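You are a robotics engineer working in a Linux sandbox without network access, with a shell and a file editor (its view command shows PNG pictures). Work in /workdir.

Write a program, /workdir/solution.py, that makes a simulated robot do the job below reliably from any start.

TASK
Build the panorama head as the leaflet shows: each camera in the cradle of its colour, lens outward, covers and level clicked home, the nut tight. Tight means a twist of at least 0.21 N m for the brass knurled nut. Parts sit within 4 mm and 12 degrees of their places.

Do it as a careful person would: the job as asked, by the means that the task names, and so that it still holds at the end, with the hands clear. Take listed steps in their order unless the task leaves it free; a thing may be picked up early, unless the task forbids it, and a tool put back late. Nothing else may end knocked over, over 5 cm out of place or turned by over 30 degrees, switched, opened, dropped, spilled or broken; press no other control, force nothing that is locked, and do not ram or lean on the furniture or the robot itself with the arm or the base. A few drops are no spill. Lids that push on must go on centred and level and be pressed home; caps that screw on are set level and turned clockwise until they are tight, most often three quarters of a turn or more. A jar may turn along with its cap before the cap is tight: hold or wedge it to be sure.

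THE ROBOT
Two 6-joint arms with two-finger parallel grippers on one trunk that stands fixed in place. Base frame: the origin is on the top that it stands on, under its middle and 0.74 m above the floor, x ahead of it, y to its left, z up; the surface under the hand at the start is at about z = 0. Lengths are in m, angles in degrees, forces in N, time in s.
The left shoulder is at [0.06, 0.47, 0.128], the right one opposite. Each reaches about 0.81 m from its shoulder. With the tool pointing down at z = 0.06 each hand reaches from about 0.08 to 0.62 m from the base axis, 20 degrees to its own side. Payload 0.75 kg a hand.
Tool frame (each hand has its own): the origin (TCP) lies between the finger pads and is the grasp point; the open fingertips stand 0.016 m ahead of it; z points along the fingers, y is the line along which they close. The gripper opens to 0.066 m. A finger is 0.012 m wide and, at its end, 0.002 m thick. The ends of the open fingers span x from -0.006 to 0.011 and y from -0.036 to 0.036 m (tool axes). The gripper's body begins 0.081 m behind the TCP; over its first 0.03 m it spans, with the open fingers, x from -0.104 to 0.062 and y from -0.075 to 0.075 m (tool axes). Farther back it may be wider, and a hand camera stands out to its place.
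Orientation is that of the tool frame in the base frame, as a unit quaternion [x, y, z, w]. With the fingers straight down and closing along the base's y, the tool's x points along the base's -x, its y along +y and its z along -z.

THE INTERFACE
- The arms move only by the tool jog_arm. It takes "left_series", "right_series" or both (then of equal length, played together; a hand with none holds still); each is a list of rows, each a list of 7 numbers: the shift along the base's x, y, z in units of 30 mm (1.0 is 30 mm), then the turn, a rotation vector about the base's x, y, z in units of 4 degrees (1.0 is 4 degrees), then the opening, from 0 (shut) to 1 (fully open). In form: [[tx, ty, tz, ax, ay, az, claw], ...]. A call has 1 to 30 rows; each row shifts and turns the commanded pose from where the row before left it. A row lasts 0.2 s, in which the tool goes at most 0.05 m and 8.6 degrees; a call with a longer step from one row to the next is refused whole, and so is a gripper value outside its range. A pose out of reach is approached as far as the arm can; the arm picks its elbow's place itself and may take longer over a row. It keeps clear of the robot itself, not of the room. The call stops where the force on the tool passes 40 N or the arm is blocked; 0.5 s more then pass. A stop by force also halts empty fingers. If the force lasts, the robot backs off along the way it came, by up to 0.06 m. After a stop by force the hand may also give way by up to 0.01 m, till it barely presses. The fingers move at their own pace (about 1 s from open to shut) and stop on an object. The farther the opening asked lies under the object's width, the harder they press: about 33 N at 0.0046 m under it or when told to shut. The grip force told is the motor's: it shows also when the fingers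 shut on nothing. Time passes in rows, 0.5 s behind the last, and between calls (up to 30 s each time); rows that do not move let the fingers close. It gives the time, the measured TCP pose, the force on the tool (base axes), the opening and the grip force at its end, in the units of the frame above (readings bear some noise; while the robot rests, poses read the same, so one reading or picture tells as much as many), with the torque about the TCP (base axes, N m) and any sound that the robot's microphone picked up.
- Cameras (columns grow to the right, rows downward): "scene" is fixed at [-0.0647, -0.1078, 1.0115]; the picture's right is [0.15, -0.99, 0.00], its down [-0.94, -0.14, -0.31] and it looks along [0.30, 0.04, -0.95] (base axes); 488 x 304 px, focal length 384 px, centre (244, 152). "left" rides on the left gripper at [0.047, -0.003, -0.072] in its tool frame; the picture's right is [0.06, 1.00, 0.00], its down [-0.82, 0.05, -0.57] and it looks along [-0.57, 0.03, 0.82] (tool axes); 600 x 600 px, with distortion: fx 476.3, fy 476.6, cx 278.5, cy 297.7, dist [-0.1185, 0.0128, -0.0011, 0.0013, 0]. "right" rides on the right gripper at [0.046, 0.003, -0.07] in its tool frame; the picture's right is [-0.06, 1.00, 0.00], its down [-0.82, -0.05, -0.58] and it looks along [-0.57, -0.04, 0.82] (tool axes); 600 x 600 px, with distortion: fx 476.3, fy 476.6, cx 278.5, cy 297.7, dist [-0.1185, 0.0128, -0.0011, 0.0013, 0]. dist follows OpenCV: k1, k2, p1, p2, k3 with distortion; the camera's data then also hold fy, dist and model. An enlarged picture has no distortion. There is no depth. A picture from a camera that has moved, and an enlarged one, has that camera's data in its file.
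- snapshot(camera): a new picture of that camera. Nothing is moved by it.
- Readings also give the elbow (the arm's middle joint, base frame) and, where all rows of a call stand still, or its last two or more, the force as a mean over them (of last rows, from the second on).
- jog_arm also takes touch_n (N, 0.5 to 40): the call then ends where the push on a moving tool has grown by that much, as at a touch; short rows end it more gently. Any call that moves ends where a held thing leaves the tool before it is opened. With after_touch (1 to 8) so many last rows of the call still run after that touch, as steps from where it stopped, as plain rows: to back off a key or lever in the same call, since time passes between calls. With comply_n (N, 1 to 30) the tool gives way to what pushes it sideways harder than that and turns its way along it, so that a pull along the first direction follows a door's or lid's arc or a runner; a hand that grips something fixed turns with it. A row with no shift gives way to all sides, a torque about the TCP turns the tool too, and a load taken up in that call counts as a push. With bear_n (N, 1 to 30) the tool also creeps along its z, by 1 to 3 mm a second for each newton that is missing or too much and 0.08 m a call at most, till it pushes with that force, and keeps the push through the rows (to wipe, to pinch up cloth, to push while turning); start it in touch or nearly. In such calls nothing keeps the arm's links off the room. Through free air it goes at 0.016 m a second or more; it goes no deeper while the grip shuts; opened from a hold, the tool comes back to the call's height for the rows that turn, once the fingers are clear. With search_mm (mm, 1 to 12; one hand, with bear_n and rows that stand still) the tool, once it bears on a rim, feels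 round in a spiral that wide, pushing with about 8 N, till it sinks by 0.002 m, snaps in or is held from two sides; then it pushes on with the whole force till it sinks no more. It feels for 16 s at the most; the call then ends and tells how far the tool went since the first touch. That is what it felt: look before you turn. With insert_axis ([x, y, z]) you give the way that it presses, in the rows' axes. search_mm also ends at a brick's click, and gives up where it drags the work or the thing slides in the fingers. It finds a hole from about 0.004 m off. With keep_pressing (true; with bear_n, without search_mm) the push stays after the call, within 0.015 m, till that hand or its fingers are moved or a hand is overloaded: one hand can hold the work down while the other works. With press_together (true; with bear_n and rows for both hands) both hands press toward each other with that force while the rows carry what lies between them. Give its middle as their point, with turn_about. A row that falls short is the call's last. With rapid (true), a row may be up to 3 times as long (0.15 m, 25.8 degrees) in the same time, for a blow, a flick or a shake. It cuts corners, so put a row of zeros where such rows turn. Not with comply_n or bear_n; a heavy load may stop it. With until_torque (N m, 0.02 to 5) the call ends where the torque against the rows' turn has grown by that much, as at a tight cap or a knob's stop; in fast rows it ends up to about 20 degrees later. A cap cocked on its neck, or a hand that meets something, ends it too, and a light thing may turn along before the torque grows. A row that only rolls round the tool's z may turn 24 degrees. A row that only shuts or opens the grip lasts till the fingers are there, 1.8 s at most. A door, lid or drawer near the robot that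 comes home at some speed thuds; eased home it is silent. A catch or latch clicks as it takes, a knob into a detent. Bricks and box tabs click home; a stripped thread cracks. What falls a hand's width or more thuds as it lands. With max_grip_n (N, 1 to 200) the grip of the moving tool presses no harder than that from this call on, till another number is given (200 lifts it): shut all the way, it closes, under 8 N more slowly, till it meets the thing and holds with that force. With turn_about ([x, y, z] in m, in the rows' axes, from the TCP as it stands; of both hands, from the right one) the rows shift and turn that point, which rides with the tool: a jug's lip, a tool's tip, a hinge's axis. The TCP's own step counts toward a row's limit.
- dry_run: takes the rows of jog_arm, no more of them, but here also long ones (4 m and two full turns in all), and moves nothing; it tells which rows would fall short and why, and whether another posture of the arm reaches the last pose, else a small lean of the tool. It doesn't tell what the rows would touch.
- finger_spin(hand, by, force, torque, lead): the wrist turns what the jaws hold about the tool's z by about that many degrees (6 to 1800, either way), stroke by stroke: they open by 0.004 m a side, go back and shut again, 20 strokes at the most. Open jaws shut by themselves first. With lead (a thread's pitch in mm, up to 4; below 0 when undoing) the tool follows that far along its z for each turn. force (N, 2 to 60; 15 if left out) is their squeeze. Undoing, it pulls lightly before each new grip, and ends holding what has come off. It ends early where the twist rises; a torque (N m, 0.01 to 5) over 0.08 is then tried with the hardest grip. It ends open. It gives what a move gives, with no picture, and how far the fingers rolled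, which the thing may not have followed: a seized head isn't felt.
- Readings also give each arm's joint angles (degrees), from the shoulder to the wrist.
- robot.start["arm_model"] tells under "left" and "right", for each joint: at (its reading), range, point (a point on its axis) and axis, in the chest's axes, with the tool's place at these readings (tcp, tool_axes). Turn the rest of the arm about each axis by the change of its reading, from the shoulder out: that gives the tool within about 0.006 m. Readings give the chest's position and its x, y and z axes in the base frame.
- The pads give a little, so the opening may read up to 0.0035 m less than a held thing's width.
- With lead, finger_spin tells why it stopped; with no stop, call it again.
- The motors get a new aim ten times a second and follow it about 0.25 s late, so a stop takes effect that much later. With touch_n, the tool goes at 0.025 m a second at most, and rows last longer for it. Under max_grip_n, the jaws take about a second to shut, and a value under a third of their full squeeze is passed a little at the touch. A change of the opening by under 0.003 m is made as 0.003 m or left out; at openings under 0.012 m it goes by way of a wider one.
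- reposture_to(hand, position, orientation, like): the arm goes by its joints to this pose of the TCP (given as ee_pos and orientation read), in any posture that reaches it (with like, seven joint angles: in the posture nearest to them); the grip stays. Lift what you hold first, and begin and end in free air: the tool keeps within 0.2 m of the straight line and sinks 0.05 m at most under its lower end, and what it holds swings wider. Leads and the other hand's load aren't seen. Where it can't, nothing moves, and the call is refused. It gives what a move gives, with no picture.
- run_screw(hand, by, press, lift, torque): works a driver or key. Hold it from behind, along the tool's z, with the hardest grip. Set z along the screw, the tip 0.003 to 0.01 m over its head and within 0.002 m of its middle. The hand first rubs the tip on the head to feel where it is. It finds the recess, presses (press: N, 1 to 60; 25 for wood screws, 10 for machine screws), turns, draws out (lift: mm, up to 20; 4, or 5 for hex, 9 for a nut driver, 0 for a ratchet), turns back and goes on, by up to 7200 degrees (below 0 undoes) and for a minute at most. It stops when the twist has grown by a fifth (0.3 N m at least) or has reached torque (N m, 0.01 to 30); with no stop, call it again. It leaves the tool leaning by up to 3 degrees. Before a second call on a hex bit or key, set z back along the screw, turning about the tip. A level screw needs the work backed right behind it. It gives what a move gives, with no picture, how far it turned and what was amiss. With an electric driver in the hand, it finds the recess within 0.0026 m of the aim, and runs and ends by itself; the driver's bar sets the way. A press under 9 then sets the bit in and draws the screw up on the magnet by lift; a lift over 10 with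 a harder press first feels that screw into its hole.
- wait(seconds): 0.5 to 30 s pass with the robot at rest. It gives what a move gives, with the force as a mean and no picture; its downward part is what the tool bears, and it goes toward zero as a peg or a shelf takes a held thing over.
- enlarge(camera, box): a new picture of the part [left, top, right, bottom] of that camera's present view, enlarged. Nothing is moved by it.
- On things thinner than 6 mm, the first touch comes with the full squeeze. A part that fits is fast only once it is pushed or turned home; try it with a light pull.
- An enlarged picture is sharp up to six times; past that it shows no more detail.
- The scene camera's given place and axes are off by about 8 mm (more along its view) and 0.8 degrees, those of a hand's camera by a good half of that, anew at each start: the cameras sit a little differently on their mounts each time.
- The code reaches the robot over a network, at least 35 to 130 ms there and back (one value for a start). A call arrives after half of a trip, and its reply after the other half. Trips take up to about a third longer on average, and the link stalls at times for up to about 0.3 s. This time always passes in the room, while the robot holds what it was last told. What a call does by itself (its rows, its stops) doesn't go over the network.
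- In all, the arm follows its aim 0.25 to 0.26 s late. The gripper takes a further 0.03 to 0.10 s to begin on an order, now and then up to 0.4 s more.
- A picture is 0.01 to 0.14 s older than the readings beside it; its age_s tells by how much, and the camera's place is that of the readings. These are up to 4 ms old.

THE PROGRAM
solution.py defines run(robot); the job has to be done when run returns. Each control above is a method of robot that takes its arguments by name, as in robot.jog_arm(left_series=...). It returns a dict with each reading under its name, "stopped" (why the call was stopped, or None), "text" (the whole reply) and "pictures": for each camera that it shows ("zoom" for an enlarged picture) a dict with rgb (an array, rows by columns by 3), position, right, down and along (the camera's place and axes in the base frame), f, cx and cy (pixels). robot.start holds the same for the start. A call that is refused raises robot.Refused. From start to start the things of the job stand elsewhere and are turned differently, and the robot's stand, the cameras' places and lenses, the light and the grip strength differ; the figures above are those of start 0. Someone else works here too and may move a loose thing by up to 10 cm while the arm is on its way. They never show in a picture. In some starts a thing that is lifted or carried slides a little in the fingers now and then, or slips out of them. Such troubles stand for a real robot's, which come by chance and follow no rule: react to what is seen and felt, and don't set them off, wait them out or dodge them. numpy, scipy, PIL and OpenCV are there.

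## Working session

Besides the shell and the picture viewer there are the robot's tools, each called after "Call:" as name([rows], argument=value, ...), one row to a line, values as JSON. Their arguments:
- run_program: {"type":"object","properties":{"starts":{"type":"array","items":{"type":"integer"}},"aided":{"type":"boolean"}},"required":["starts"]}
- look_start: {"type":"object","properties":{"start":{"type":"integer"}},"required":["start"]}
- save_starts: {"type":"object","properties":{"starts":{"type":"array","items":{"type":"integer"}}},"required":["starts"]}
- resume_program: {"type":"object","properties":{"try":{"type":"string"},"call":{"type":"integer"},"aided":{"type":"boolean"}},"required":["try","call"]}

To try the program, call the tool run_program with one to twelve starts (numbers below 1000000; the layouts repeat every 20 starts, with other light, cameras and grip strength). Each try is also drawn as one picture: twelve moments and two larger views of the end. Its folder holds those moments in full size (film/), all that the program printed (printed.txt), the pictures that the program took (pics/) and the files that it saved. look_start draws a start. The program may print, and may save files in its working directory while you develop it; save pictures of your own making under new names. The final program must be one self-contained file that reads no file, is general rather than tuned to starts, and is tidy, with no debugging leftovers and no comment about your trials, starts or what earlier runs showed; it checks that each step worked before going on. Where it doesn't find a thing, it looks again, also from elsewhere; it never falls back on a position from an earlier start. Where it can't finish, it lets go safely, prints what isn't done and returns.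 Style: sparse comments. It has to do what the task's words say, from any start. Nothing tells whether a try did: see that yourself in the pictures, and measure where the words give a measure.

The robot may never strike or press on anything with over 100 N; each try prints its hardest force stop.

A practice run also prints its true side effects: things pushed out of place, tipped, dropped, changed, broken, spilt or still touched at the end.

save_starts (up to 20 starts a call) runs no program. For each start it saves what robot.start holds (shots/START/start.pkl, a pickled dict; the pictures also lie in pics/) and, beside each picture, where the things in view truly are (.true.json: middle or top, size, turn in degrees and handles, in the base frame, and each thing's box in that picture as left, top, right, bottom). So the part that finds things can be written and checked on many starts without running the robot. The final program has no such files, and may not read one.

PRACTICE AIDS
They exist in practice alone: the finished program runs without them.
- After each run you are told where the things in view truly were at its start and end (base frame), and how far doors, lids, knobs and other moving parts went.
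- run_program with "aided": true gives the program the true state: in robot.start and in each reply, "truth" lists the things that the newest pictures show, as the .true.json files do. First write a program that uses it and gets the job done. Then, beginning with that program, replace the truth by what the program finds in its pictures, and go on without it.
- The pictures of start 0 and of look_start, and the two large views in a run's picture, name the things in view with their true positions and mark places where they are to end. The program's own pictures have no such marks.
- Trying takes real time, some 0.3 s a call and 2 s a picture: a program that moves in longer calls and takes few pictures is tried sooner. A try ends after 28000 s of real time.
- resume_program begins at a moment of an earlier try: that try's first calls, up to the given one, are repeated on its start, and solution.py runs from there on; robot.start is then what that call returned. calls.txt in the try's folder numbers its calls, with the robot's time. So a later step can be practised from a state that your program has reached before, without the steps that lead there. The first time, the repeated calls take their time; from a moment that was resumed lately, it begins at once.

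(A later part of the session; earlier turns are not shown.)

```bash
cd /workdir/dev; sed -n '/    def find(self, kind/,$p' g_find.py | tail -n +6 | sed -n '1,/^def find_leaflet/p' | head -62; grep -n "^MARKS" -A3 g_find.py; grep "shows clamp" ../runs/028_start13/notes.txt | tail -4
```

```text
            note("candidate", kind.name, merit, thing and thing.middle / MM, thing and tilt_of(thing.T) / DEG, quiet=thing is None)
            if merit > 0.66:
                count -= self.accept(thing)
            elif merit > 0.3:
                doubtful.append((merit, thing))
        for merit, thing in sorted(doubtful, key=lambda option: -option[0]):
            if count and merit > least:
                count -= self.accept(thing)
        return [thing.middle for _, thing in doubtful] if count else []

    def accept(self, thing):
        if self.taken(thing.middle):
            return False
        self.scene.things.append(thing)
        self.hide(thing)
        return True

    def shows(self, thing, doubt, wide=3 * MM):
        """The share of a thing's outline that the pictures show in its place; None if they don't show that place."""
        views, before = self.witnesses(thing.middle, min(thing.kind.mesh.radius, 0.06), 4), thing.local
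        if len(views) < 2:
            return None
        found = self.scene.fuse(views, thing, doubt, wide)
        note("shows", thing.kind.name, found, gap(before, thing.local))
        if found < 0.55:
            thing.local = before
        return found

    def misses(self, thing, doubt):
        found = self.shows(thing, doubt)
        return found is not None and found < 0.55

    def find_head(self, filled):
        head = self.scene.head
        before, head.local = head.local, find_head(self.views, filled)[0]
        self.scene.fuse(self.witnesses(head.middle, 0.06, 4), head, 4 * FLAT, 10 * MM)
        if (self.shows(head, FLAT) or 0) < 0.55:
            head.local = before
            return False
        return True
81:MARKS = {"cell": ["yellow"], "cover": ["black"], "clamp": ["orange"], "nut": ["brass"], "level": ["lime", "white"],
82-         "tube": ["bore", "edge"], **{colour + " camera": [colour] for colour in COLOURS}}
83-FLAT = spread(np.array([4, 4, 0.5]) * MM, np.array([0.1, 0.1, 3]) * DEG)
84-NEAR = spread(np.array([2, 2, 0.5]) * MM, np.array([1, 1, 3]) * DEG)
 512 shows clamp 0.60 [-0.5 -0.2 -0.3  0.3  0.2 -0.3]
 525 shows clamp 0.65 [-0.5 -0.3 -0.2  0.1  0.  -0.2]
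 551 shows clamp 0.65 [-0.5 -0.3 -0.2  0.1  0.  -0.2]
 579 shows clamp 0.77 [-0.2 -0.3 -0.4  0.5 -0.5  0. ]
```

```bash
cd /workdir/dev; ls -la; wc -l *.py; cat j_job.py
```

```text
total 110768
drwxr-xr-x 2 agent agent      4096 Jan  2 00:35 .
drwxr-xr-x 8 agent agent      4096 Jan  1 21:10 ..
-rw-r--r-- 1 agent agent       125 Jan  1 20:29 _a.py
-rw-r--r-- 1 agent agent      4062 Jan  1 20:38 a_geom.py
-rw-r--r-- 1 agent agent       845 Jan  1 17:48 an1.py
-rw-r--r-- 1 agent agent       512 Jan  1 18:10 an2.py
-rw-r--r-- 1 agent agent      3280 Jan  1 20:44 b_mesh.py
-rw-r--r-- 1 agent agent       242 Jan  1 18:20 build.sh
-rw-r--r-- 1 agent agent      1230 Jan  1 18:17 c1.py
-rw-r--r-- 1 agent agent      4125 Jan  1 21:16 c_shapes.py
-rw-r--r-- 1 agent agent     11289 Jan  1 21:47 d_fit.py
-rw-r--r-- 1 agent agent       618 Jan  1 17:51 dbg.py
-rw-r--r-- 1 agent agent      1514 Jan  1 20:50 ds.py
-rw-r--r-- 1 agent agent       526 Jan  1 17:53 e1.py
-rw-r--r-- 1 agent agent      2065 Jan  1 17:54 e2.py
-rw-r--r-- 1 agent agent     15324 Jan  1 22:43 e_arm.py
-rw-r--r-- 1 agent agent       389 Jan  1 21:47 ed.py
-rw-r--r-- 1 agent agent      1924 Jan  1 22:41 f1.py
-rw-r--r-- 1 agent agent      1344 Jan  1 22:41 f2.py
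-rw-r--r-- 1 agent agent       391 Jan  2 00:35 f3.py
-rw-r--r-- 1 agent agent     14640 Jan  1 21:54 f_scene.py
-rw-r--r-- 1 agent agent     20508 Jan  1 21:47 g_find.py
-rw-r--r-- 1 agent agent      2865 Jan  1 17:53 h1.py
-rw-r--r-- 1 agent agent       595 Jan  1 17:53 h2.py
-rw-r--r-- 1 agent agent       856 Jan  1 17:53 h3.py
-rw-r--r-- 1 agent agent      9407 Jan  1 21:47 h_plan.py
-rw-r--r-- 1 agent agent      8838 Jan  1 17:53 headP.pkl
-rw-r--r-- 1 agent agent    185947 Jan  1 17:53 headP2.pkl
-rw-r--r-- 1 agent agent 112784417 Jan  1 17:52 headfits.pkl
-rw-r--r-- 1 agent agent     10094 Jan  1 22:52 i_bench.py
-rw-r--r-- 1 agent agent     26580 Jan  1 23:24 j_job.py
-rw-r--r-- 1 agent agent      1359 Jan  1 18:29 k1.py
-rw-r--r-- 1 agent agent       325 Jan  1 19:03 k2.py
-rw-r--r-- 1 agent agent      1237 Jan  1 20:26 k3.py
-rw-r--r-- 1 agent agent       810 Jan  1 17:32 kin0.py
-rw-r--r-- 1 agent agent       313 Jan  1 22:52 last.sh
-rw-r--r-- 1 agent agent       518 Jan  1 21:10 lib.py
-rw-r--r-- 1 agent agent       500 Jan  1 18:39 m1.py
-rw-r--r-- 1 agent agent       741 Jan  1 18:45 m2.py
-rw-r--r-- 1 agent agent       866 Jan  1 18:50 m3.py
-rw-r--r-- 1 agent agent       670 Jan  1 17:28 mont.py
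-rw-r--r-- 1 agent agent      1299 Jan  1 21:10 off.py
-rw-r--r-- 1 agent agent     16503 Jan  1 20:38 old_job.py
-rw-r--r-- 1 agent agent      4688 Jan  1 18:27 p1.py
-rw-r--r-- 1 agent agent      1148 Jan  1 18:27 p2.py
-rw-r--r-- 1 agent agent       676 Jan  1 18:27 p3.py
-rw-r--r-- 1 agent agent      1150 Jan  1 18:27 p4.py
-rw-r--r-- 1 agent agent      1602 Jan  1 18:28 p5.py
-rw-r--r-- 1 agent agent      2057 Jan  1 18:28 p6.py
-rw-r--r-- 1 agent agent       809 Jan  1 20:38 q1.py
-rw-r--r-- 1 agent agent      1099 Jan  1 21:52 q10.py
-rw-r--r-- 1 agent agent      1065 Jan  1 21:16 q11.py
-rw-r--r-- 1 agent agent       551 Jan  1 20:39 q2.py
-rw-r--r-- 1 agent agent       433 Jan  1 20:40 q3.py
-rw-r--r-- 1 agent agent      1004 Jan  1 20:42 q4.py
-rw-r--r-- 1 agent agent      1140 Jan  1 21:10 q5.py
-rw-r--r-- 1 agent agent       625 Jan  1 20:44 q6.py
-rw-r--r-- 1 agent agent      1408 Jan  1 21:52 q7.py
-rw-r--r-- 1 agent agent       675 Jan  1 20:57 q8.py
-rw-r--r-- 1 agent agent       580 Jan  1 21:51 q9.py
-rw-r--r-- 1 agent agent       715 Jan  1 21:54 r1.py
-rw-r--r-- 1 agent agent       421 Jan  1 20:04 see.py
-rw-r--r-- 1 agent agent       496 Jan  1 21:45 see2.py
-rw-r--r-- 1 agent agent      2138 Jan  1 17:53 shapefit.py
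-rw-r--r-- 1 agent agent       695 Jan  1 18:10 t1.py
-rw-r--r-- 1 agent agent       869 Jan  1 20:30 t10.py
-rw-r--r-- 1 agent agent      1601 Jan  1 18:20 t2.py
-rw-r--r-- 1 agent agent      2110 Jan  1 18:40 t3.py
-rw-r--r-- 1 agent agent       761 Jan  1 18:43 t4.py
-rw-r--r-- 1 agent agent      1254 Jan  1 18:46 t5.py
-rw-r--r-- 1 agent agent       697 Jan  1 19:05 t6.py
-rw-r--r-- 1 agent agent      1497 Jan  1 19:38 t7.py
-rw-r--r-- 1 agent agent      1512 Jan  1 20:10 t8.py
-rw-r--r-- 1 agent agent      1385 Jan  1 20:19 t9.py
-rw-r--r-- 1 agent agent       257 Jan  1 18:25 v1.py
-rw-r--r-- 1 agent agent       328 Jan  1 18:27 v2.py
-rw-r--r-- 1 agent agent      5192 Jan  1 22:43 x_common.py
-rw-r--r-- 1 agent agent      1843 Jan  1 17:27 xlib.py
-rw-r--r-- 1 agent agent      2273 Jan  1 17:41 xlib2.py
-rw-r--r-- 1 agent agent       107 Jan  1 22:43 y.py
     3 _a.py
   143 a_geom.py
    18 an1.py
    12 an2.py
    68 b_mesh.py
    23 c1.py
    79 c_shapes.py
   232 d_fit.py
    10 dbg.py
    29 ds.py
    11 e1.py
    42 e2.py
   322 e_arm.py
     5 ed.py
    34 f1.py
    20 f2.py
     7 f3.py
   277 f_scene.py
   372 g_find.py
    46 h1.py
    10 h2.py
    11 h3.py
   190 h_plan.py
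   188 i_bench.py
   578 j_job.py
    19 k1.py
     7 k2.py
    18 k3.py
    18 kin0.py
     8 lib.py
     9 m1.py
    13 m2.py
    10 m3.py
    11 mont.py
    24 off.py
   316 old_job.py
    67 p1.py
    19 p2.py
    11 p3.py
    16 p4.py
    27 p5.py
    29 p6.py
    13 q1.py
    15 q10.py
    15 q11.py
    13 q2.py
    12 q3.py
    17 q4.py
    18 q5.py
    13 q6.py
    27 q7.py
    11 q8.py
    13 q9.py
    12 r1.py
     7 see.py
     9 see2.py
    34 shapefit.py
    13 t1.py
    17 t10.py
    25 t2.py
    37 t3.py
    17 t4.py
    23 t5.py
    16 t6.py
    31 t7.py
    32 t8.py
    32 t9.py
     3 v1.py
     7 v2.py
    77 x_common.py
    31 xlib.py
    41 xlib2.py
     4 y.py
  3987 total


# --------------------------------------------------------------------- job

GRIP = 18.0
TIP = np.array([3.6, 0, 15.8]) * MM
HOME = 2.5 * MM
THREAD_START, THREAD_LENGTH, THREAD_PITCH = 97 * MM, 7 * MM, 1.25 * MM
STROKE = 155 * DEG
EASY_REACH = 0.543
FIRM = 0.34  # N m as read: what the nut needs, the wrist's friction and a margin


def plumb(arm, point):
    """The least turn away from the upright that lets the arm's tool reach down along it to a point."""
    axis = np.cross(unit((point - arm.shoulder) * [1, 1, 0]), EZ)
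    turns = [rot(axis * lean) for lean in np.arange(0, 30, 0.5) * DEG]
    return next((R for R in turns if arm.model.joints(pose(point, R @ pointing(0)))[2] > 30 * DEG), turns[-1])


@dataclass
class Step:
    """A part, its seat on an earlier one, and how far above that seat it first meets its guide."""
    name: str
    kind: Kind
    base: "Step" = None
    seat: np.ndarray = None
    entry: float = 0.0
    clicks: bool = False
    thing: Thing = None
    clicked: bool = False
    tries: int = 0

    @property
    def screws(self):
        return self.kind.name == "nut"

    @property
    def upright(self):
        return (2 if self.screws else 17) * DEG

    @property
    def goal(self):
        return self.base.thing.T @ self.seat

    def goal_for(self, arm):
        """The goal; the nut, which is turned by the wrist, leans as the hand has to."""
        goal = self.goal
        return pose(goal[:3, 3], plumb(arm, goal[:3, 3] + [0, 0, 30 * MM]) @ goal[:3, :3]) if self.screws else goal

    def holds(self, thing):
        T = inv(self.goal) @ thing.T
        turn = tilt_of(T) if self.kind.round else min(norm(rotvec(T[:3, :3] @ R)) for R in self.kind.symmetry)
        return norm(T[:3, 3]) < 3 * MM and turn < 7 * DEG


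def leaflet_steps():
    head = Step("the head", HEAD_KIND)
    cameras = [Step(f"the {colour} camera", KINDS[colour + " camera"], head, CRADLES[colour], 13 * MM) for colour in COLOURS]
    top = DECK + 58 * MM
    clamp = Step("the clamp", KINDS["clamp"], head, pose([0, 0, top]), POST_TOP - top)
    return [head, Step("the spacer tube", KINDS["tube"], head, pose([0, 0, DECK]), POST_TOP - DECK),
            Step("the level", KINDS["level"], head, SOCKET, 7 * MM, clicks=True), *cameras,
            *[Step(step.name + "'s cell", KINDS["cell"], step, pose([0, 0, 19 * MM]), 25 * MM) for step in cameras],
            *[Step(step.name + "'s cover", KINDS["cover"], step, pose([0, 0, 44 * MM]), 10 * MM, True) for step in cameras],
            clamp, Step("the nut", KINDS["nut"], clamp, pose([0, 0, THREAD_START - top]), POST_TOP - THREAD_START)]


def measure_held(scene, view, thing, wide, enough=0.75):
    """Finds how a thing lies in the fingers, where it may have slid or swung; tells whether it was seen."""
    doubt = spread(np.array([2.5, 1, 2.5]) * MM, np.array([3, 6, 4]) * DEG, view.tool[:3, :3])
    options = [scene.fit(view, thing, doubt, wide)]
    if options[0][1].found < enough:
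        for swing, slide in itertools.product((-30, -15, 0, 15, 30), (-5, 0, 6)):
            start = shifted(view.tool @ pose(PAD, ry(swing * DEG)) @ pose(-PAD) @ thing.local, [0, 0, -slide * MM])
            options.append(scene.fit(view, thing, 9 * doubt, 4 * MM, start))
    T, fit = max(options, key=lambda option: option[1].found + 0.1 * (option is options[0]))
    note("in hand", thing, T, fit, view)
    if seen := fit.found > min(0.5, enough):
        thing.put(T, view.arm)
    return seen


def measure_seat(bench, view, step, wide):
    """Finds the head anew, and the part on it that the step builds on; tells whether they were in view."""
    scene, head, base = bench.scene, bench.scene.head, step.base.thing
    T, fit = scene.fit(view, head, spread(np.array([1.5, 1.5, 0.7]) * MM, np.array([0.15, 0.15, 0.6]) * DEG), wide)
    if fit.points < 25:
        return False
    if fit.found < 0.55:
        slid = spread(np.array([8, 8, 0.7]) * MM, np.array([0.15, 0.15, 6]) * DEG)
        starts = [nudged(head.T, np.r_[x * MM, y * MM, 0, 0, 0, turn * DEG])
                  for x, y, turn in itertools.product((-7, 0, 7), (-7, 0, 7), (-5, 0, 5))]
        T, fit = max([(T, fit)] + [scene.fit(view, head, slid, 5 * MM, start) for start in starts],
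                     key=lambda option: option[1].found + 0.05 * (option[0] is T))
    note("head", head, T, fit, view)
    if fit.found < 0.5:
        bench.unsure.append(head.middle)
        raise Setback("the head is not where it was")
    head.put(T)
    if base is not head:
        T, fit = scene.fit(view, base, spread(np.array([0.8, 0.8, 0.2]) * MM, np.array([0.3, 0.3, 1.2]) * DEG), 2.5 * MM)
        note("base", base, T, fit, view)
        if fit.found > 0.5:
            base.put(T, head)
    return True


def stroke_start(arm, step):
    """The tool's axes at the start of a stroke on the nut."""
    T = step.goal_for(arm) @ pose([0, 0, 22 * MM], pointing(0))
    return T[:3, :3] @ rz(-STROKE - arm.model.joints(T)[5])


def release(arm):
    arm.grip(arm.opening + 9 * MM)
    arm.way_out = None
    arm.follow(arm.q + np.outer(eased(6), arm.at_height(arm.q, PAD, apply(arm.T, PAD)[2] + 22 * MM) - arm.q))


class Fitting:
    """Brings a held thing home into its seat."""

    def __init__(self, bench, thing, step):
        self.bench, self.scene, self.arm, self.thing, self.step = bench, bench.scene, thing.parent, thing, step
        if step.screws:
            goal = step.goal if thing.local[2, 2] < -math.cos(6 * DEG) else None
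        else:
            goal = plan_landing(self.scene, thing, step.goal, step.entry, step.upright)[1]
        if goal is None:
            raise Setback("it cannot be fitted as it is held")
        self.turn = inv(step.goal) @ goal

    @property
    def goal(self):
        return self.step.goal @ self.turn

    @property
    def height(self):
        return self.thing.T[2, 3] - self.goal[2, 3]

    @property
    def foot(self):
        return self.thing.local[:3, 3]

    def tool(self, height):
        R = stroke_start(self.arm, self.step) if self.step.screws else self.goal[:3, :3] @ self.thing.local[:3, :3].T
        return pose(self.goal[:3, 3] + height * EZ - R @ self.foot, R)

    def over_entry(self, q, height):
        return self.arm.at_height(q, self.foot, self.goal[2, 3] + self.step.entry + height)

    def poised(self):
        q = self.arm.model.joints(self.tool(self.step.entry))
        if not q[2] > 22 * DEG:
            raise Setback("its seat is out of reach as it is held")
        return self.over_entry(q, 9 * MM)

    def measure(self, wide, enough):
        """One picture of the held thing and of what it goes into; tells whether that was in view."""
        view = self.arm.look(np.vstack([self.thing.corners(), self.goal[:3, 3] + 0.05 * np.vstack([UP[:2], -UP[:2]])]))
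        if not measure_held(self.scene, view, self.thing, wide, enough):
            raise Setback("it is not seen in the fingers")
        return measure_seat(self.bench, view, self.step, wide)

    def enter(self):
        """Aims from just above, and then sinks by the shoulder alone, which keeps the aim."""
        arm, thing, entry = self.arm, self.thing, self.step.entry
        self.bench.travel(arm, raised(arm, self.poised(), thing.corners(thing.local), CRUISE))
        if not self.measure(5 * MM, 0.75):
            arm.follow(arm.q + np.outer(eased(6), 0.6 * (self.poised() - arm.q)))
            self.measure(5 * MM, 0.4)
        arm.follow(arm.q + np.outer(eased(10), self.poised() - arm.q))
        if not self.measure(2.5 * MM, 0.4):
            raise Setback("its seat is not in view")
        worst = arm.settle(self.tool(entry), self.foot, 0.5 * MM, ahead=True, tries=8)
        note("aimed", worst, self.height, gap(self.goal, thing.T))
        arm.clicked, arm.way_out = False, self.tool(entry + 6 * MM)
        for depth in (5 * MM, 4 * MM):
            if self.height > entry - 1.5 * MM:
                arm.follow([self.over_entry(arm.q, h) for h in np.linspace(self.height - entry, -depth, 7)[1:]],
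                           fine=True, touching=True, rest=2)
                note("entered", self.height, gap(self.goal, thing.T), arm.force)

    def lower(self):
        """Feels the way down, pushing harder and wiggling where it sticks."""
        arm, thing = self.arm, self.thing
        for push in (7, 8, 14, 20):
            before = np.inf
            while HOME < self.height < before - 1.5 * MM:
                before = self.height
                arm.line(self.tool(max(before - 9 * MM, -1 * MM)), 0.005, touching=True, rest=2)
            note("down", self.height, gap(self.goal, thing.T), arm.force)
            arm.bear(-push * EZ, self.foot)
            measure_held(self.scene, arm.look(thing.corners(), margin=50), thing, 4 * MM, 0.6)
            note("borne", push, self.height, gap(self.goal, thing.T), arm.force, arm.clicked)
            if self.height < HOME:
                return
            if tilt_of(thing.T) > 8 * DEG or (push > 7 and self.height > self.step.entry - 2 * MM):
                break
            arm.wiggle()
        raise Setback("it does not go in")

    def click(self, point):
        for force in (12, 16, 20, 24, 28):
            if self.arm.clicked or self.arm.force[2] > 33:
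                break
            self.arm.bear(-force * EZ, point)
            note("pushed", force, self.arm.force, self.arm.clicked, apply(self.arm.T, point)[2])
        self.arm.bear(-2 * EZ, point)

    def press(self):
        """Presses the released thing home with the shut fingertips."""
< truncated lines 370-421 >
...p, step.thing
        self.arm = min(bench.arms, key=lambda arm: tilt_of(step.goal_for(arm)) + 0.1 * norm(arm.T[:3, 3] - step.goal[:3, 3]))
        self.left = THREAD_LENGTH + self.nut.T[2, 3] - step.goal[2, 3]

    @property
    def place(self):
        return shifted(self.step.goal, (self.left - THREAD_LENGTH) * EZ)

    def grasp(self, point, above=0.0):
        R = stroke_start(self.arm, self.step)
        return pose(self.place[:3, 3] + (11.5 * MM + above) * EZ - R @ point, R)

    def measure(self):
        """How far the nut stands above its seat."""
        scene, nut = self.bench.scene, self.nut
        nut.put(self.place, scene.head)
        view = self.arm.look(np.vstack([nut.corners(), self.step.base.thing.corners()]))
        measure_seat(self.bench, view, self.step, 3 * MM)
        nut.put(self.place, scene.head)
        T, fit = scene.fit(view, nut, spread(np.array([0.4, 0.4, 1.5]) * MM, 2 * DEG), 3 * MM)
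        note("nut", nut, T, fit, view)
        if fit.found < 0.45:
            self.bench.lose(nut)
            self.step.thing = None
            raise Setback("it is not seen on the thread")
        return float(np.clip(self.left + T[2, 3] - nut.T[2, 3], 0, THREAD_LENGTH))

    def clasp(self, point, force):
        arm, grasp = self.arm, self.grasp(point)
        if norm(gap(arm.T, grasp)[:3]) > 4 * MM:
            arm.line(shifted(grasp, [0, 0, 1.5 * MM]), 0.008)
        worst = arm.settle(grasp, point, 0.9 * MM, 2 * MM, 1.5 * DEG)
        arm.grip(0, force)
        note("regrip", worst, gap(grasp, arm.T), arm.opening, self.left)
        if abs(arm.opening - 28.5 * MM) > 3.5 * MM:
            raise Setback("the fingers did not close on it")

    def stroke(self):
        """One long turn about the nut's axis; tells whether it met the seat."""
        self.clasp(PAD * EZ, GRIP)
        if self.left > THREAD_LENGTH - 1 * MM:
            self.arm.bear(-4 * EZ, PAD)
        self.arm.roll(STROKE - self.arm.q[5], (20 if self.left > 1.8 * MM else 5) * DEG, until_torque=0.12)
        note("stroke", self.arm.q[5] / DEG, self.arm.twist * 10, self.arm.force, self.arm.opening)
        return bool(self.arm.stopped)

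    def wring(self):
        """Small turns with the hardest grip; tells whether the twist became firm."""
        arm = self.arm
        self.clasp(PAD, 200)
        width = arm.opening
        for _ in range(25):
            arm.roll((1 if arm.twist > 0.2 else 2) * DEG)
            note("firm", arm.q[5] / DEG, arm.twist * 10, arm.opening)
            if arm.twist > FIRM or arm.opening < width - 1.5 * MM:
                break
        return arm.twist > FIRM

    def approach(self):
        self.arm.claw = 44 * MM / OPENING
        self.bench.travel(self.arm, self.arm.model.joints(self.grasp(PAD * EZ, 22 * MM)))
        self.left = self.measure()

    def run(self):
        arm = self.arm
        self.approach()
        seated = self.left < 0.8 * MM
        for _ in range(16):
            firm = seated and self.wring()
            seated = not seated and self.stroke()
            self.left = max(0.0, self.left - THREAD_PITCH * (arm.q[5] + STROKE) / (2 * math.pi))
            arm.grip(44 * MM)
            if firm:
                break
            if seated:
                self.approach()
            else:
                arm.roll(-STROKE - arm.q[5])
                self.left = (self.left + self.measure()) / 2
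        release(arm)
        if not firm or self.measure() > 1.5 * MM:
            raise Setback("it is not tight")
        return True


class Job(Bench):
    def __init__(self, robot):
        super().__init__(robot)
        self.steps = leaflet_steps()
        self.shunned, self.misfits, self.tight = [], 0, False

    def prepare(self):
        views = self.calibrate()
        self.steps[0].thing = self.scene.head
        views += self.survey(np.ones(len(TABLE)), 12)
        self.take_stock(views, 0.6, True)

    def inspect(self, arm, thing):
        """Looks closely at a loose thing; tells whether it lies much as was thought."""
        view, before = arm.look(thing.corners(), margin=60), thing.T
        found = self.scene.untwin([view], thing, spread(np.array([5, 5, 1.5]) * MM, np.array([3, 3, 8]) * DEG), 5 * MM, 0.12)
        note("inspect", thing, before, found, view)
        if found < 0.55:
            self.scene.mirages.append((thing.kind, thing.middle))
            self.lose(thing)
            raise Setback("it is no longer where it was")
        change = gap(before, thing.T)
        return norm(change[:3]) < 6 * MM and norm(change[3:]) < 12 * DEG

    def pick(self, thing, leg):
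        """Takes a thing up, unless it turns out to need another plan."""
        arm = leg.arm
        _, tool, opening = leg.pick.choice(leg.grasp)
        hold, width = inv(thing.T) @ tool, thing.kind.widths[leg.grasp]
        arm.claw = opening / OPENING
        self.shunned.append((arm, tool))
        self.travel(arm, arm.solve(leg.pick.course(tool)[2]))
        if not self.inspect(arm, thing):
            self.shunned.pop()
            return
        tool = thing.T @ hold
        arm.way_out = tool @ pose([0, 0, -30 * MM])
        for back, within in ((18 * MM, 1.5 * MM), (0, 1.0 * MM)):
            goal = tool @ pose([0, 0, -back])
            arm.line(shifted(goal, [0, 0, 1.5 * MM]), 0.008, touching=not back)
            note("approach", gap(goal, arm.T), arm.force)
            worst = arm.settle(goal, PAD, within, 3 * MM if back else 1 * MM, 2 * DEG, 2 if back else 4)
        note("settled", worst, gap(tool, arm.T), arm.force)
        if worst > 3.5:
            self.unsure.append(thing.middle)
            raise Setback("the fingers met something")
        arm.grip(0, GRIP)
        note("grip", arm.opening, width)
        if abs(arm.opening - width + 1.5 * MM) > 3.5 * MM:
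            arm.grip(opening)
            self.unsure.append(thing.middle)
            raise Setback("the fingers did not close on it")
        lift = 18 * MM
        if norm((thing.middle - self.scene.head.middle)[:2]) < 0.01:
            lift = max(lift, POST_TOP + 8 * MM - thing.T[2, 3])
        thing.put(thing.T, arm)
        thing.local[1, 3] -= apply(thing.local @ hold, PAD)[1]
        self.misfits, arm.way_out = 0, None
        arm.line(shifted(arm.T, [0, 0, lift]), 0.008)

    def set_down(self, thing, stop=None):
        arm = thing.parent
        goal = None if stop is None else plan_landing(self.scene, thing, stop, 5 * MM, 35 * DEG)[1]
        goal = plan_stop(self.scene, thing) if goal is None else goal
        if goal is None:
            raise Setback("there is nowhere to put it down")
        self.travel(arm, arm.solve(shifted(goal, [0, 0, 25 * MM]) @ inv(thing.local)))
        seen = measure_held(self.scene, arm.look(thing.corners(), margin=50), thing, 5 * MM)
        tool = goal @ inv(thing.local)
        arm.line(shifted(tool, [0, 0, 5 * MM]), 0.006)
        arm.settle(shifted(tool, [0, 0, 4 * MM]), thing.local[:3, 3], 2 * MM, 2 * MM)
        arm.line(shifted(tool, [0, 0, -1.5 * MM]), 0.003, touching=True)
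        note("set down", gap(goal, thing.T), arm.force)
        thing.put(shifted(goal, (thing.T - goal)[:3, 3] * [1, 1, 0]))
        release(arm)
        if not seen:
            self.unsure.append(thing.middle)

    def fetch(self, step):
        """Takes up the handiest part for a step, and sets it down again if it needs another grasp."""
        options = []
        for thing in self.scene.things:
            if thing.kind is step.kind and thing.parent is None:
                if step.holds(thing) and step.clicks == step.clicked:
                    thing.put(thing.T, self.scene.head)
                    step.thing = thing
                    return
                in_the_way = norm((thing.middle - self.scene.head.middle)[:2]) < 0.09
                for local in [thing.local] + [thing.twin(OVER)] * (thing.kind.name == "tube" and tilt_of(thing.T) > 45 * DEG):
                    thing.local = local
                    leg = plan_carry(self.scene, thing, step, self.shunned)
                    options.append((leg.cost - 20 * in_the_way, leg, thing, local))
        cost, leg, thing, local = min(options, key=lambda option: option[0], default=(np.inf, None, None, None))
        if not np.isfinite(cost):
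            self.unsure += [option[2].middle for option in options]
            raise Setback("no way to take it was found" if options else "it was not found")
        thing.local = local
        note("PLAN", step.name, leg.arm.name, leg.cost, leg.stopover is not None, math.degrees(math.acos(-leg.pick.choice(leg.grasp)[1][2, 2])), thing.kind.widths[leg.grasp])
        self.pick(thing, leg)
        if thing.parent and leg.stopover is not None:
            self.set_down(thing, leg.stopover)

    def plan_slide(self, arm):
        """A free shift of the head that brings its post within the arm's easy reach, and near the other's."""
        head = self.scene.head
        obstacles = self.scene.obstacles([head] + [thing for thing in self.scene.things if thing.parent is head])
        ways = np.array([rz(way * DEG) @ EX for way in range(0, 360, 10)])
        rim = head.middle * [1, 1, 0] + 87 * MM * ways + 9 * MM * EZ
        room = min(8 * MM, obstacles.clearance(rim) - 0.5 * MM)

        def cost(shift):
            near, far = (norm((head.middle + shift - one.shoulder)[:2]) for one in (arm, self.other(arm)))
            return max(near, EASY_REACH) + 0.2 * far + 0.1 * norm(shift)
        longest = max(46 * MM, norm((head.middle - arm.shoulder)[:2]) - EASY_REACH + 10 * MM)
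        shifts = [length * way for way in ways for length in np.arange(10 * MM, longest, 5 * MM)]
        return next((shift for shift in sorted(shifts, key=cost) if cost(shift) < cost(0) - 6 * MM
                     and min(obstacles.clearance(rim + t * shift) for t in (0.25, 0.5, 0.75, 1)) > room), None)

    def draw_near(self, reach):
        """Slides the head closer by its post, if it stands farther than that from both arms."""
        head, tube = self.scene.head, self.steps[1]
        arm = min(self.arms, key=lambda arm: norm((head.middle - arm.shoulder)[:2]))
        out = (head.middle - arm.shoulder)[:2]
        shift = None if norm(out) < reach or any(map(self.held, self.arms)) else self.plan_slide(arm)
        if shift is None:
            return
        bare = all(thing.parent is None and norm((thing.middle - head.middle)[:2]) > 0.09 for thing in self.scene.things)
        height = 45 * MM if bare else POST_TOP - 10 * MM
        turns = [pointing(math.atan2(out[1], out[0]), lean * DEG) for lean in range(0, 50, 2)]
        R = next((R for R in turns if arm.model.joints(pose(head.middle + 0.07 * EZ - R @ TIP, R))[2] > 44 * DEG), turns[-1])

        def grasp(z):
            return pose(apply(head.T, [0, 0, z]) - R @ TIP, R)

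        arm.claw = 44 * MM / OPENING
        self.travel(arm, arm.solve(grasp(POST_TOP + 20 * MM)))
        measure_seat(self, arm.look(head.corners()), tube, 5 * MM)
        arm.line(grasp(height + 2 * MM), 0.008)
        arm.settle(grasp(height), TIP, 1.2 * MM, 2 * MM, 3 * DEG)
        arm.grip(0, 200)
        note("post", arm.opening, shift / MM, gap(grasp(height), arm.T))
        if not 4 * MM < arm.opening < 17 * MM:
            raise Setback("the fingers did not close on the post")
        start, before = head.T, apply(arm.T, TIP)
        for share in np.minimum(np.arange(1, norm(shift) / (4 * MM) + 3) * 4 * MM / norm(shift), 1):
            miss = np.clip(before + share * shift - apply(arm.T, TIP), -7 * MM, 7 * MM)
            arm.jog([np.r_[0.4 * miss, 0, 0, 0]] * 2)
            head.put(shifted(start, (apply(arm.T, TIP) - before) * [1, 1, 0]))
            note("drawn", (apply(arm.T, TIP) - before) / MM, arm.force, arm.opening)
            if norm(arm.force) > 32:
                break
        arm.bear(0 * EZ, TIP)
        arm.grip(44 * MM)
        arm.line(grasp(POST_TOP + 20 * MM), 0.008)
        measure_seat(self, arm.look(head.corners()), tube, 5 * MM)

    def advance(self, step):
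        """Does the next thing that a step needs."""
        if step.thing is not None:
            self.tight = Tightening(self, step).run()
            return
        if step.base is None:
            return self.prepare()
        self.draw_near(EASY_REACH + (13 if step.screws or step is self.steps[1] else 55) * MM)
        if not any(map(self.held, self.arms)):
            self.fetch(step)
        for thing in filter(None, map(self.held, self.arms)):
            self.misfits += 1
            if self.misfits > 3:
                self.set_down(thing)
            else:
                Fitting(self, thing, step).run()

    def recover(self):
        """Notes what has left the fingers, and draws the hands out into free air."""
        for arm in self.arms:
            arm.jog([STILL] * 6)
            thing = self.held(arm)
            if thing and arm.opening < 5 * MM:
                thing.put(thing.T)
                self.lose(thing)
            elif not thing and arm.claw == 0:
                arm.grip(arm.opening + 10 * MM)
            way_out, arm.way_out = arm.way_out, None
            if way_out is not None:
                arm.line(way_out, 0.008, touching=True)

    def work(self):
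        """Goes through the leaflet, trying a step again after a setback."""
        upset = False
        while not self.tight:
            step = next((step for step in self.steps if step.thing is None), self.steps[-1])
            step.tries += 1
            if step.tries > (12 if step.base else 5):
                return
            note("STEP", step.name, step.tries, checkpoint=not upset)
            try:
                if upset:
                    self.recover()
                upset = False
                if step.base and (self.unsure or step.kind in self.missing()):
                    self.search(step)
                self.advance(step)
            except (Setback, ValueError, self.robot.Refused) as trouble:
                print(f"Setback with {step.name}: {trouble}")
                note("TROUBLE", trouble=trouble)
                upset = True

    def leave(self):
        """Puts down whatever is still held and parks the hands."""
        for _ in range(3):
            try:
                if not self.tight:
                    self.recover()
                for thing in filter(None, map(self.held, self.arms)):
                    self.set_down(thing)
                for arm in sorted(self.arms, key=lambda arm: abs(arm.T[1, 3])):
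                    self.park(arm)
                return
            except (Setback, ValueError, self.robot.Refused) as trouble:
                print(f"Setback in leaving: {trouble}")


def run(robot):
    job = Job(robot)
    job.work()
    job.leave()
    undone = [step.name for step in job.steps if step.thing is None] + ["tightening the nut"] * (not job.tight)
    print("Not done: " + ", ".join(undone) if undone else "The panorama head is built.")
```

```bash
cd /workdir/dev; sed -n 205,268p j_job.py; cat h_plan.py
```

```text
        for force in (12, 16, 20, 24, 28):
            if self.arm.clicked or self.arm.force[2] > 33:
                break
            self.arm.bear(-force * EZ, point)
            note("pushed", force, self.arm.force, self.arm.clicked, apply(self.arm.T, point)[2])
        self.arm.bear(-2 * EZ, point)

    def press(self):
        """Presses the released thing home with the shut fingertips."""
        arm, R = self.arm, self.arm.T[:3, :3]
        above = pose(self.thing.middle + self.thing.kind.mesh.centre + [0, 0, 8 * MM] - R @ TIP, R)
        arm.line(above)
        arm.grip(0)
        arm.settle(above, TIP, 1.5 * MM, 2 * MM, 3 * DEG)
        arm.line(shifted(above, [0, 0, -9 * MM]), 0.004, touching=True)
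        self.click(TIP)
        arm.line(shifted(above, [0, 0, 10 * MM]))
        arm.grip(50 * MM)

    def engage(self):
        """Turns the nut onto the thread under a light push."""
        for end in np.linspace(-95, 165, 5) * DEG:
            self.arm.bear((-5 if self.height > -1.5 * MM else -1) * EZ, self.foot)
            self.arm.roll(end - self.arm.q[5])
            note("engaging", self.height, gap(self.goal, self.thing.T)[:3] / MM, self.arm.force, self.arm.twist * 10)
        if self.height > 3.5 * MM:
            raise Setback("it does not take the thread")

    def run(self):
        arm, thing, step = self.arm, self.thing, self.step
        self.enter()
        if step.screws:
            self.engage()
        else:
            self.lower()
        if step.clicks:
            self.click(self.foot)
        else:
            arm.bear(-1 * EZ, self.foot)
        thing.put(self.goal)
        release(arm)
        if step.clicks and not arm.clicked:
            self.press()
        step.clicked = arm.clicked
        view, placed = arm.look(thing.corners(), margin=60), thing.T
        found = self.scene.untwin([view], thing, spread(np.array([1, 1, 2]) * MM, 2 * DEG), 4 * MM, 0.25)
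        note("after", thing, placed, found, view)
        if found < 0.55 or not step.holds(thing):
            self.bench.lose(thing)
            raise Setback("it is not seen in its seat")
        if step.clicks and not step.clicked:
            raise Setback("it did not click")
        thing.put(placed, self.scene.head)
        step.thing = thing


class Tightening:
    """Runs the nut down in strokes of the wrist until it takes a firm twist."""

    def __init__(self, bench, step):
        self.bench, self.step, self.nut = bench, step, step.thing
        self.arm = min(bench.arms, key=lambda arm: tilt_of(step.goal_for(arm)) + 0.1 * norm(arm.T[:3, 3] - step.goal[:3, 3]))
        self.left = THREAD_LENGTH + self.nut.T[2, 3] - step.goal[2, 3]



# ---------------------------------------------------------------- planning

CRUISE = 0.13
HOVER = 12 * MM


def posture_cost(q):
    """How far joint angles are from comfortable ones; infinite outside their range."""
    d = np.degrees(q)
    elbow_out = -norm(UPPER_ARM) * np.sin(q[..., 1] + 11 * DEG) * np.abs(np.sin(q[..., 0]))
    cost = ((np.maximum(48 - d[..., 2], 0) / 12) ** 2 + (np.maximum(d[..., 4] - 106, 0) / 8) ** 2
            + (np.maximum(40 - d[..., 4], 0) / 12) ** 2 + (d[..., 3] / 90) ** 2 + (d[..., 5] / 165) ** 6
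            + (np.maximum(elbow_out - 0.06, 0) / 0.025) ** 2)
    return np.where(((q > JOINT_LOW) & (q < JOINT_HIGH)).all(-1), cost, np.inf)


def raised(arm, q, points, height):
    """The joint angles that bring the points of the tool above a height: by the shoulder as far as that
    keeps the elbow clear of a wall behind it, then by the elbow."""
    q, limit = q.copy(), min(q[1], -24 * DEG)
    for _ in range(12):
        heights = apply(arm.model.tool(q), points)[:, 2]
        if heights.min() > height - 1 * MM:
            break
        slopes = arm.jacobian(q, points[heights.argmin()])[2]
        way = np.eye(6)[1] if q[1] > limit else np.array([0, 0, 1, 0, -math.cos(q[3]) * (q[4] < 100 * DEG), 0])
        q -= way * min((height - heights.min()) / max(-slopes @ way, 0.1), 15 * DEG)
        q[1] = max(q[1], limit)
    return q


class Stances:
    """The cost of each grasp of a thing at one pose, for one arm. Collisions are checked on demand.

    With entry, the thing is set down from that far above; without, it is picked up."""

    def __init__(self, arm, thing, T, obstacles, entry=None, symmetry=None, grasps=None, upright=25 * DEG):
        self.arm, self.thing, self.obstacles, self.entry = arm, thing, obstacles, entry
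        self.least = 1 * MM if grasps is None else -3 * MM
        kind = thing.kind
        self.poses = np.array([T @ pose(R=R) for R in symmetry or kind.symmetry])
        self.widths = kind.widths if grasps is None else np.full(len(grasps), arm.opening + 1.5 * MM)
        self.tools = self.poses[:, None] @ (kind.grasps if grasps is None else grasps)
        lean = np.arccos(np.clip(-self.tools[..., 2, 2], -1, 1))
        self.cost = np.where(lean < 64 * DEG, (lean / upright) ** 2 + (self.tools[..., 2, 1] / 0.3) ** 2, np.inf)
        some = np.isfinite(self.cost)
        angles = [arm.model.rough_joints(T) for T in self.course(self.tools[some])]
        self.cost[some] += np.max([posture_cost(q) for q in angles], 0)
        self.cost[some] += np.where(np.ptp(angles, axis=0)[:, 5] < math.pi, 0, np.inf)
        self.openings = {}

    def course(self, tool):
        """The tool at the thing, and at the ends of its straight ways in and out."""
        above, back = tool.copy(), tool.copy()
        if self.entry is not None:
            above[..., 2, 3] += self.entry + 4 * MM
            return [tool, above]
        above[..., 2, 3] += 20 * MM
        back[..., :3, 3] -= tool[..., :3, 2] * 40 * MM
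        return [tool, above, back]

    def checked(self, grasp):
        """Whether the best way to take that grasp has been checked before; if not, it is now."""
        index = (int(self.cost[:, grasp].argmin()), grasp)
        if index in self.openings:
            return True
        self.openings[index], penalty = self.check(index)
        self.cost[index] += penalty
        return False

    def check(self, index):
        arm, (tool, *ends), width = self.arm, self.course(self.tools[index]), self.widths[index[1]]
        angles = [arm.solve(T) for T in [tool] + ends]
        if any(q is None for q in angles):
            return width, np.inf
        shut = hand_points(width, body=False)
        room = self.obstacles.clearance(apply(tool, shut[0]), shut[1])
        for at, half, radius in self.thing.solids(self.poses[index[0]])[1:]:
            room = min(room, Obstacles([(at, half, radius)]).clearance(apply(tool, shut[0])))
        way = [tool] + [nudged(tool, gap(tool, end) * t) for end in ends for t in (0.25, 0.6, 1)]
        for q in angles[1:]:
            high = raised(arm, q, shut[0][::12], CRUISE)
            way += [arm.model.tool(q + (high - q) * t) for t in (0.3, 0.65, 1)]
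        best = (width, np.inf)
        for spare, extra in ((14 * MM, 0), (8 * MM, 0.5)) if self.entry is None else ((8 * MM, 0),):
            opening = min(OPENING, width + spare)
            points, padding = hand_points(opening)
            least = room
            for T in way:
                if least > self.least:
                    least = min(least, self.obstacles.clearance(apply(T, points), padding))
            penalty = extra + (max(4.5 * MM - least, 0) / (2 * MM)) ** 2 if least > self.least else np.inf
            if penalty < best[1]:
                best = (opening, penalty)
            if penalty < 0.5:
                break
        eye = (ends[-1] @ arm.model.mount)[:3, 3]
        sight = np.linspace(eye, apply(tool, PAD), 12)[:8]
        return best[0], best[1] + (max(25 * MM - self.obstacles.clearance(sight), 0) / (12 * MM)) ** 2

    def choice(self, grasp):
        """The thing's pose, the tool's pose and the opening for the best way to take a grasp."""
        index = (int(self.cost[:, grasp].argmin()), grasp)
        return self.poses[index[0]], self.tools[index], self.openings[index]


def best_grasp(stances, costs=0.0, limit=np.inf):
    """The grasp that suits all stances best, and its cost."""
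    while True:
        total = costs + sum(s.cost.min(0) for s in stances)
        grasp = int(total.argmin())
        if not total[grasp] < limit:
            return None, np.inf
        if all(s.checked(grasp) for s in stances):
            return grasp, float(total[grasp])


@dataclass
class Leg:
    """One carry: an arm, its stances for picking, a grasp, and where to set down if not at the goal."""
    cost: float
    arm: Arm = None
    pick: Stances = None
    grasp: int = None
    stopover: np.ndarray = None


def free_spots(obstacles, kind):
    """Up to three clear places on the table, near where both arms reach."""
    spots = plan_grid((0.14, 0.45), (-0.39, 0.4), 6 * MM, 0.03).reshape(-1, 3)
    spots = spots[obstacles.distances(spots).min(0) > kind.mesh.radius + 22 * MM, :2]
    chosen = []
    for xy in sorted(spots, key=lambda xy: norm((xy - [0.2, 0]) * [1, 1.5])):
        if len(chosen) < 3 and all(norm(xy - other) > 0.07 for other in chosen):
            chosen.append(xy)
    return chosen


def plan_carry(scene, thing, step, shunned):
    """The first leg of the best way to bring a thing to its seat, by way of a stopover if need be."""
    kind, arms, obstacles = thing.kind, scene.arms, scene.obstacles([thing])
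    picks = [Stances(arm, thing, thing.T, obstacles, upright=35 * DEG) for arm in arms]
    for pick, (arm, tool) in itertools.product(picks, shunned):
        if arm is pick.arm and norm(tool[:3, 3] - thing.middle) < 0.05:
            pick.cost += 3 * ((pick.tools[..., :3, :3] * tool[:3, :3]).sum((-1, -2)) > 2.8)
    places = [Stances(arm, thing, step.goal_for(arm), obstacles, step.entry, upright=step.upright) for arm in arms]
    best = Leg(np.inf)
    for pick, place in zip(picks, places):
        grasp, cost = best_grasp([pick, place], kind.costs, best.cost)
        if grasp is not None:
            best = Leg(cost, pick.arm, pick, grasp)
    detour = 5.0
    if best.cost < detour + 2:
        return best
    for rests in (kind.rests[:1], [R for R in kind.rests if abs(R[2, 2]) < 0.1]):
        turning = not rests or rests[0] is not UP
        if turning and (best.arm or tilt_of(thing.T) < 100 * DEG):
            break
        headings = spins(1 if kind.round and not turning else 12)
        for xy, R, heading in itertools.product(free_spots(obstacles, kind), rests, headings):
            stop = kind.resting(xy, heading @ R)
            second = 0.0 if turning else min(best_grasp(
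                [Stances(place.arm, thing, stop, obstacles, upright=35 * DEG), place], kind.costs, best.cost - detour)[1]
                for place in places)
            for pick in picks if second + detour < best.cost else ():
                down = Stances(pick.arm, thing, stop, obstacles, 5 * MM, upright=35 * DEG)
                grasp, first = best_grasp([pick, down], kind.costs, best.cost - detour - second)
                if grasp is not None:
                    best = Leg(first + second + detour, pick.arm, pick, grasp, stop)
    return best


def plan_landing(scene, thing, goal, entry, upright):
    """The cost and the best of the equal poses in which a thing, as it is held, can reach a goal."""
    options = Stances(thing.parent, thing, goal, scene.obstacles(), entry, grasps=inv(thing.local)[None], upright=upright)
    grasp, cost = best_grasp([options])
    return cost, None if grasp is None else options.choice(0)[0]


def plan_stop(scene, thing):
    """Where a held thing can be put down, upright if that can be."""
    kind, best = thing.kind, (np.inf, None)
    for rest, xy, heading in itertools.product(kind.rests, free_spots(scene.obstacles(), kind), spins(8)):
        extra = 0 if rest is UP else 6
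        if extra < best[0] and abs(rest[2, 2] % 1 - 0.5) > 0.4:
            cost, stop = plan_landing(scene, thing, kind.resting(xy, heading @ rest), 5 * MM, 35 * DEG)
            best = min(best, (cost + extra, stop), key=lambda option: option[0])
    return best[1]
```

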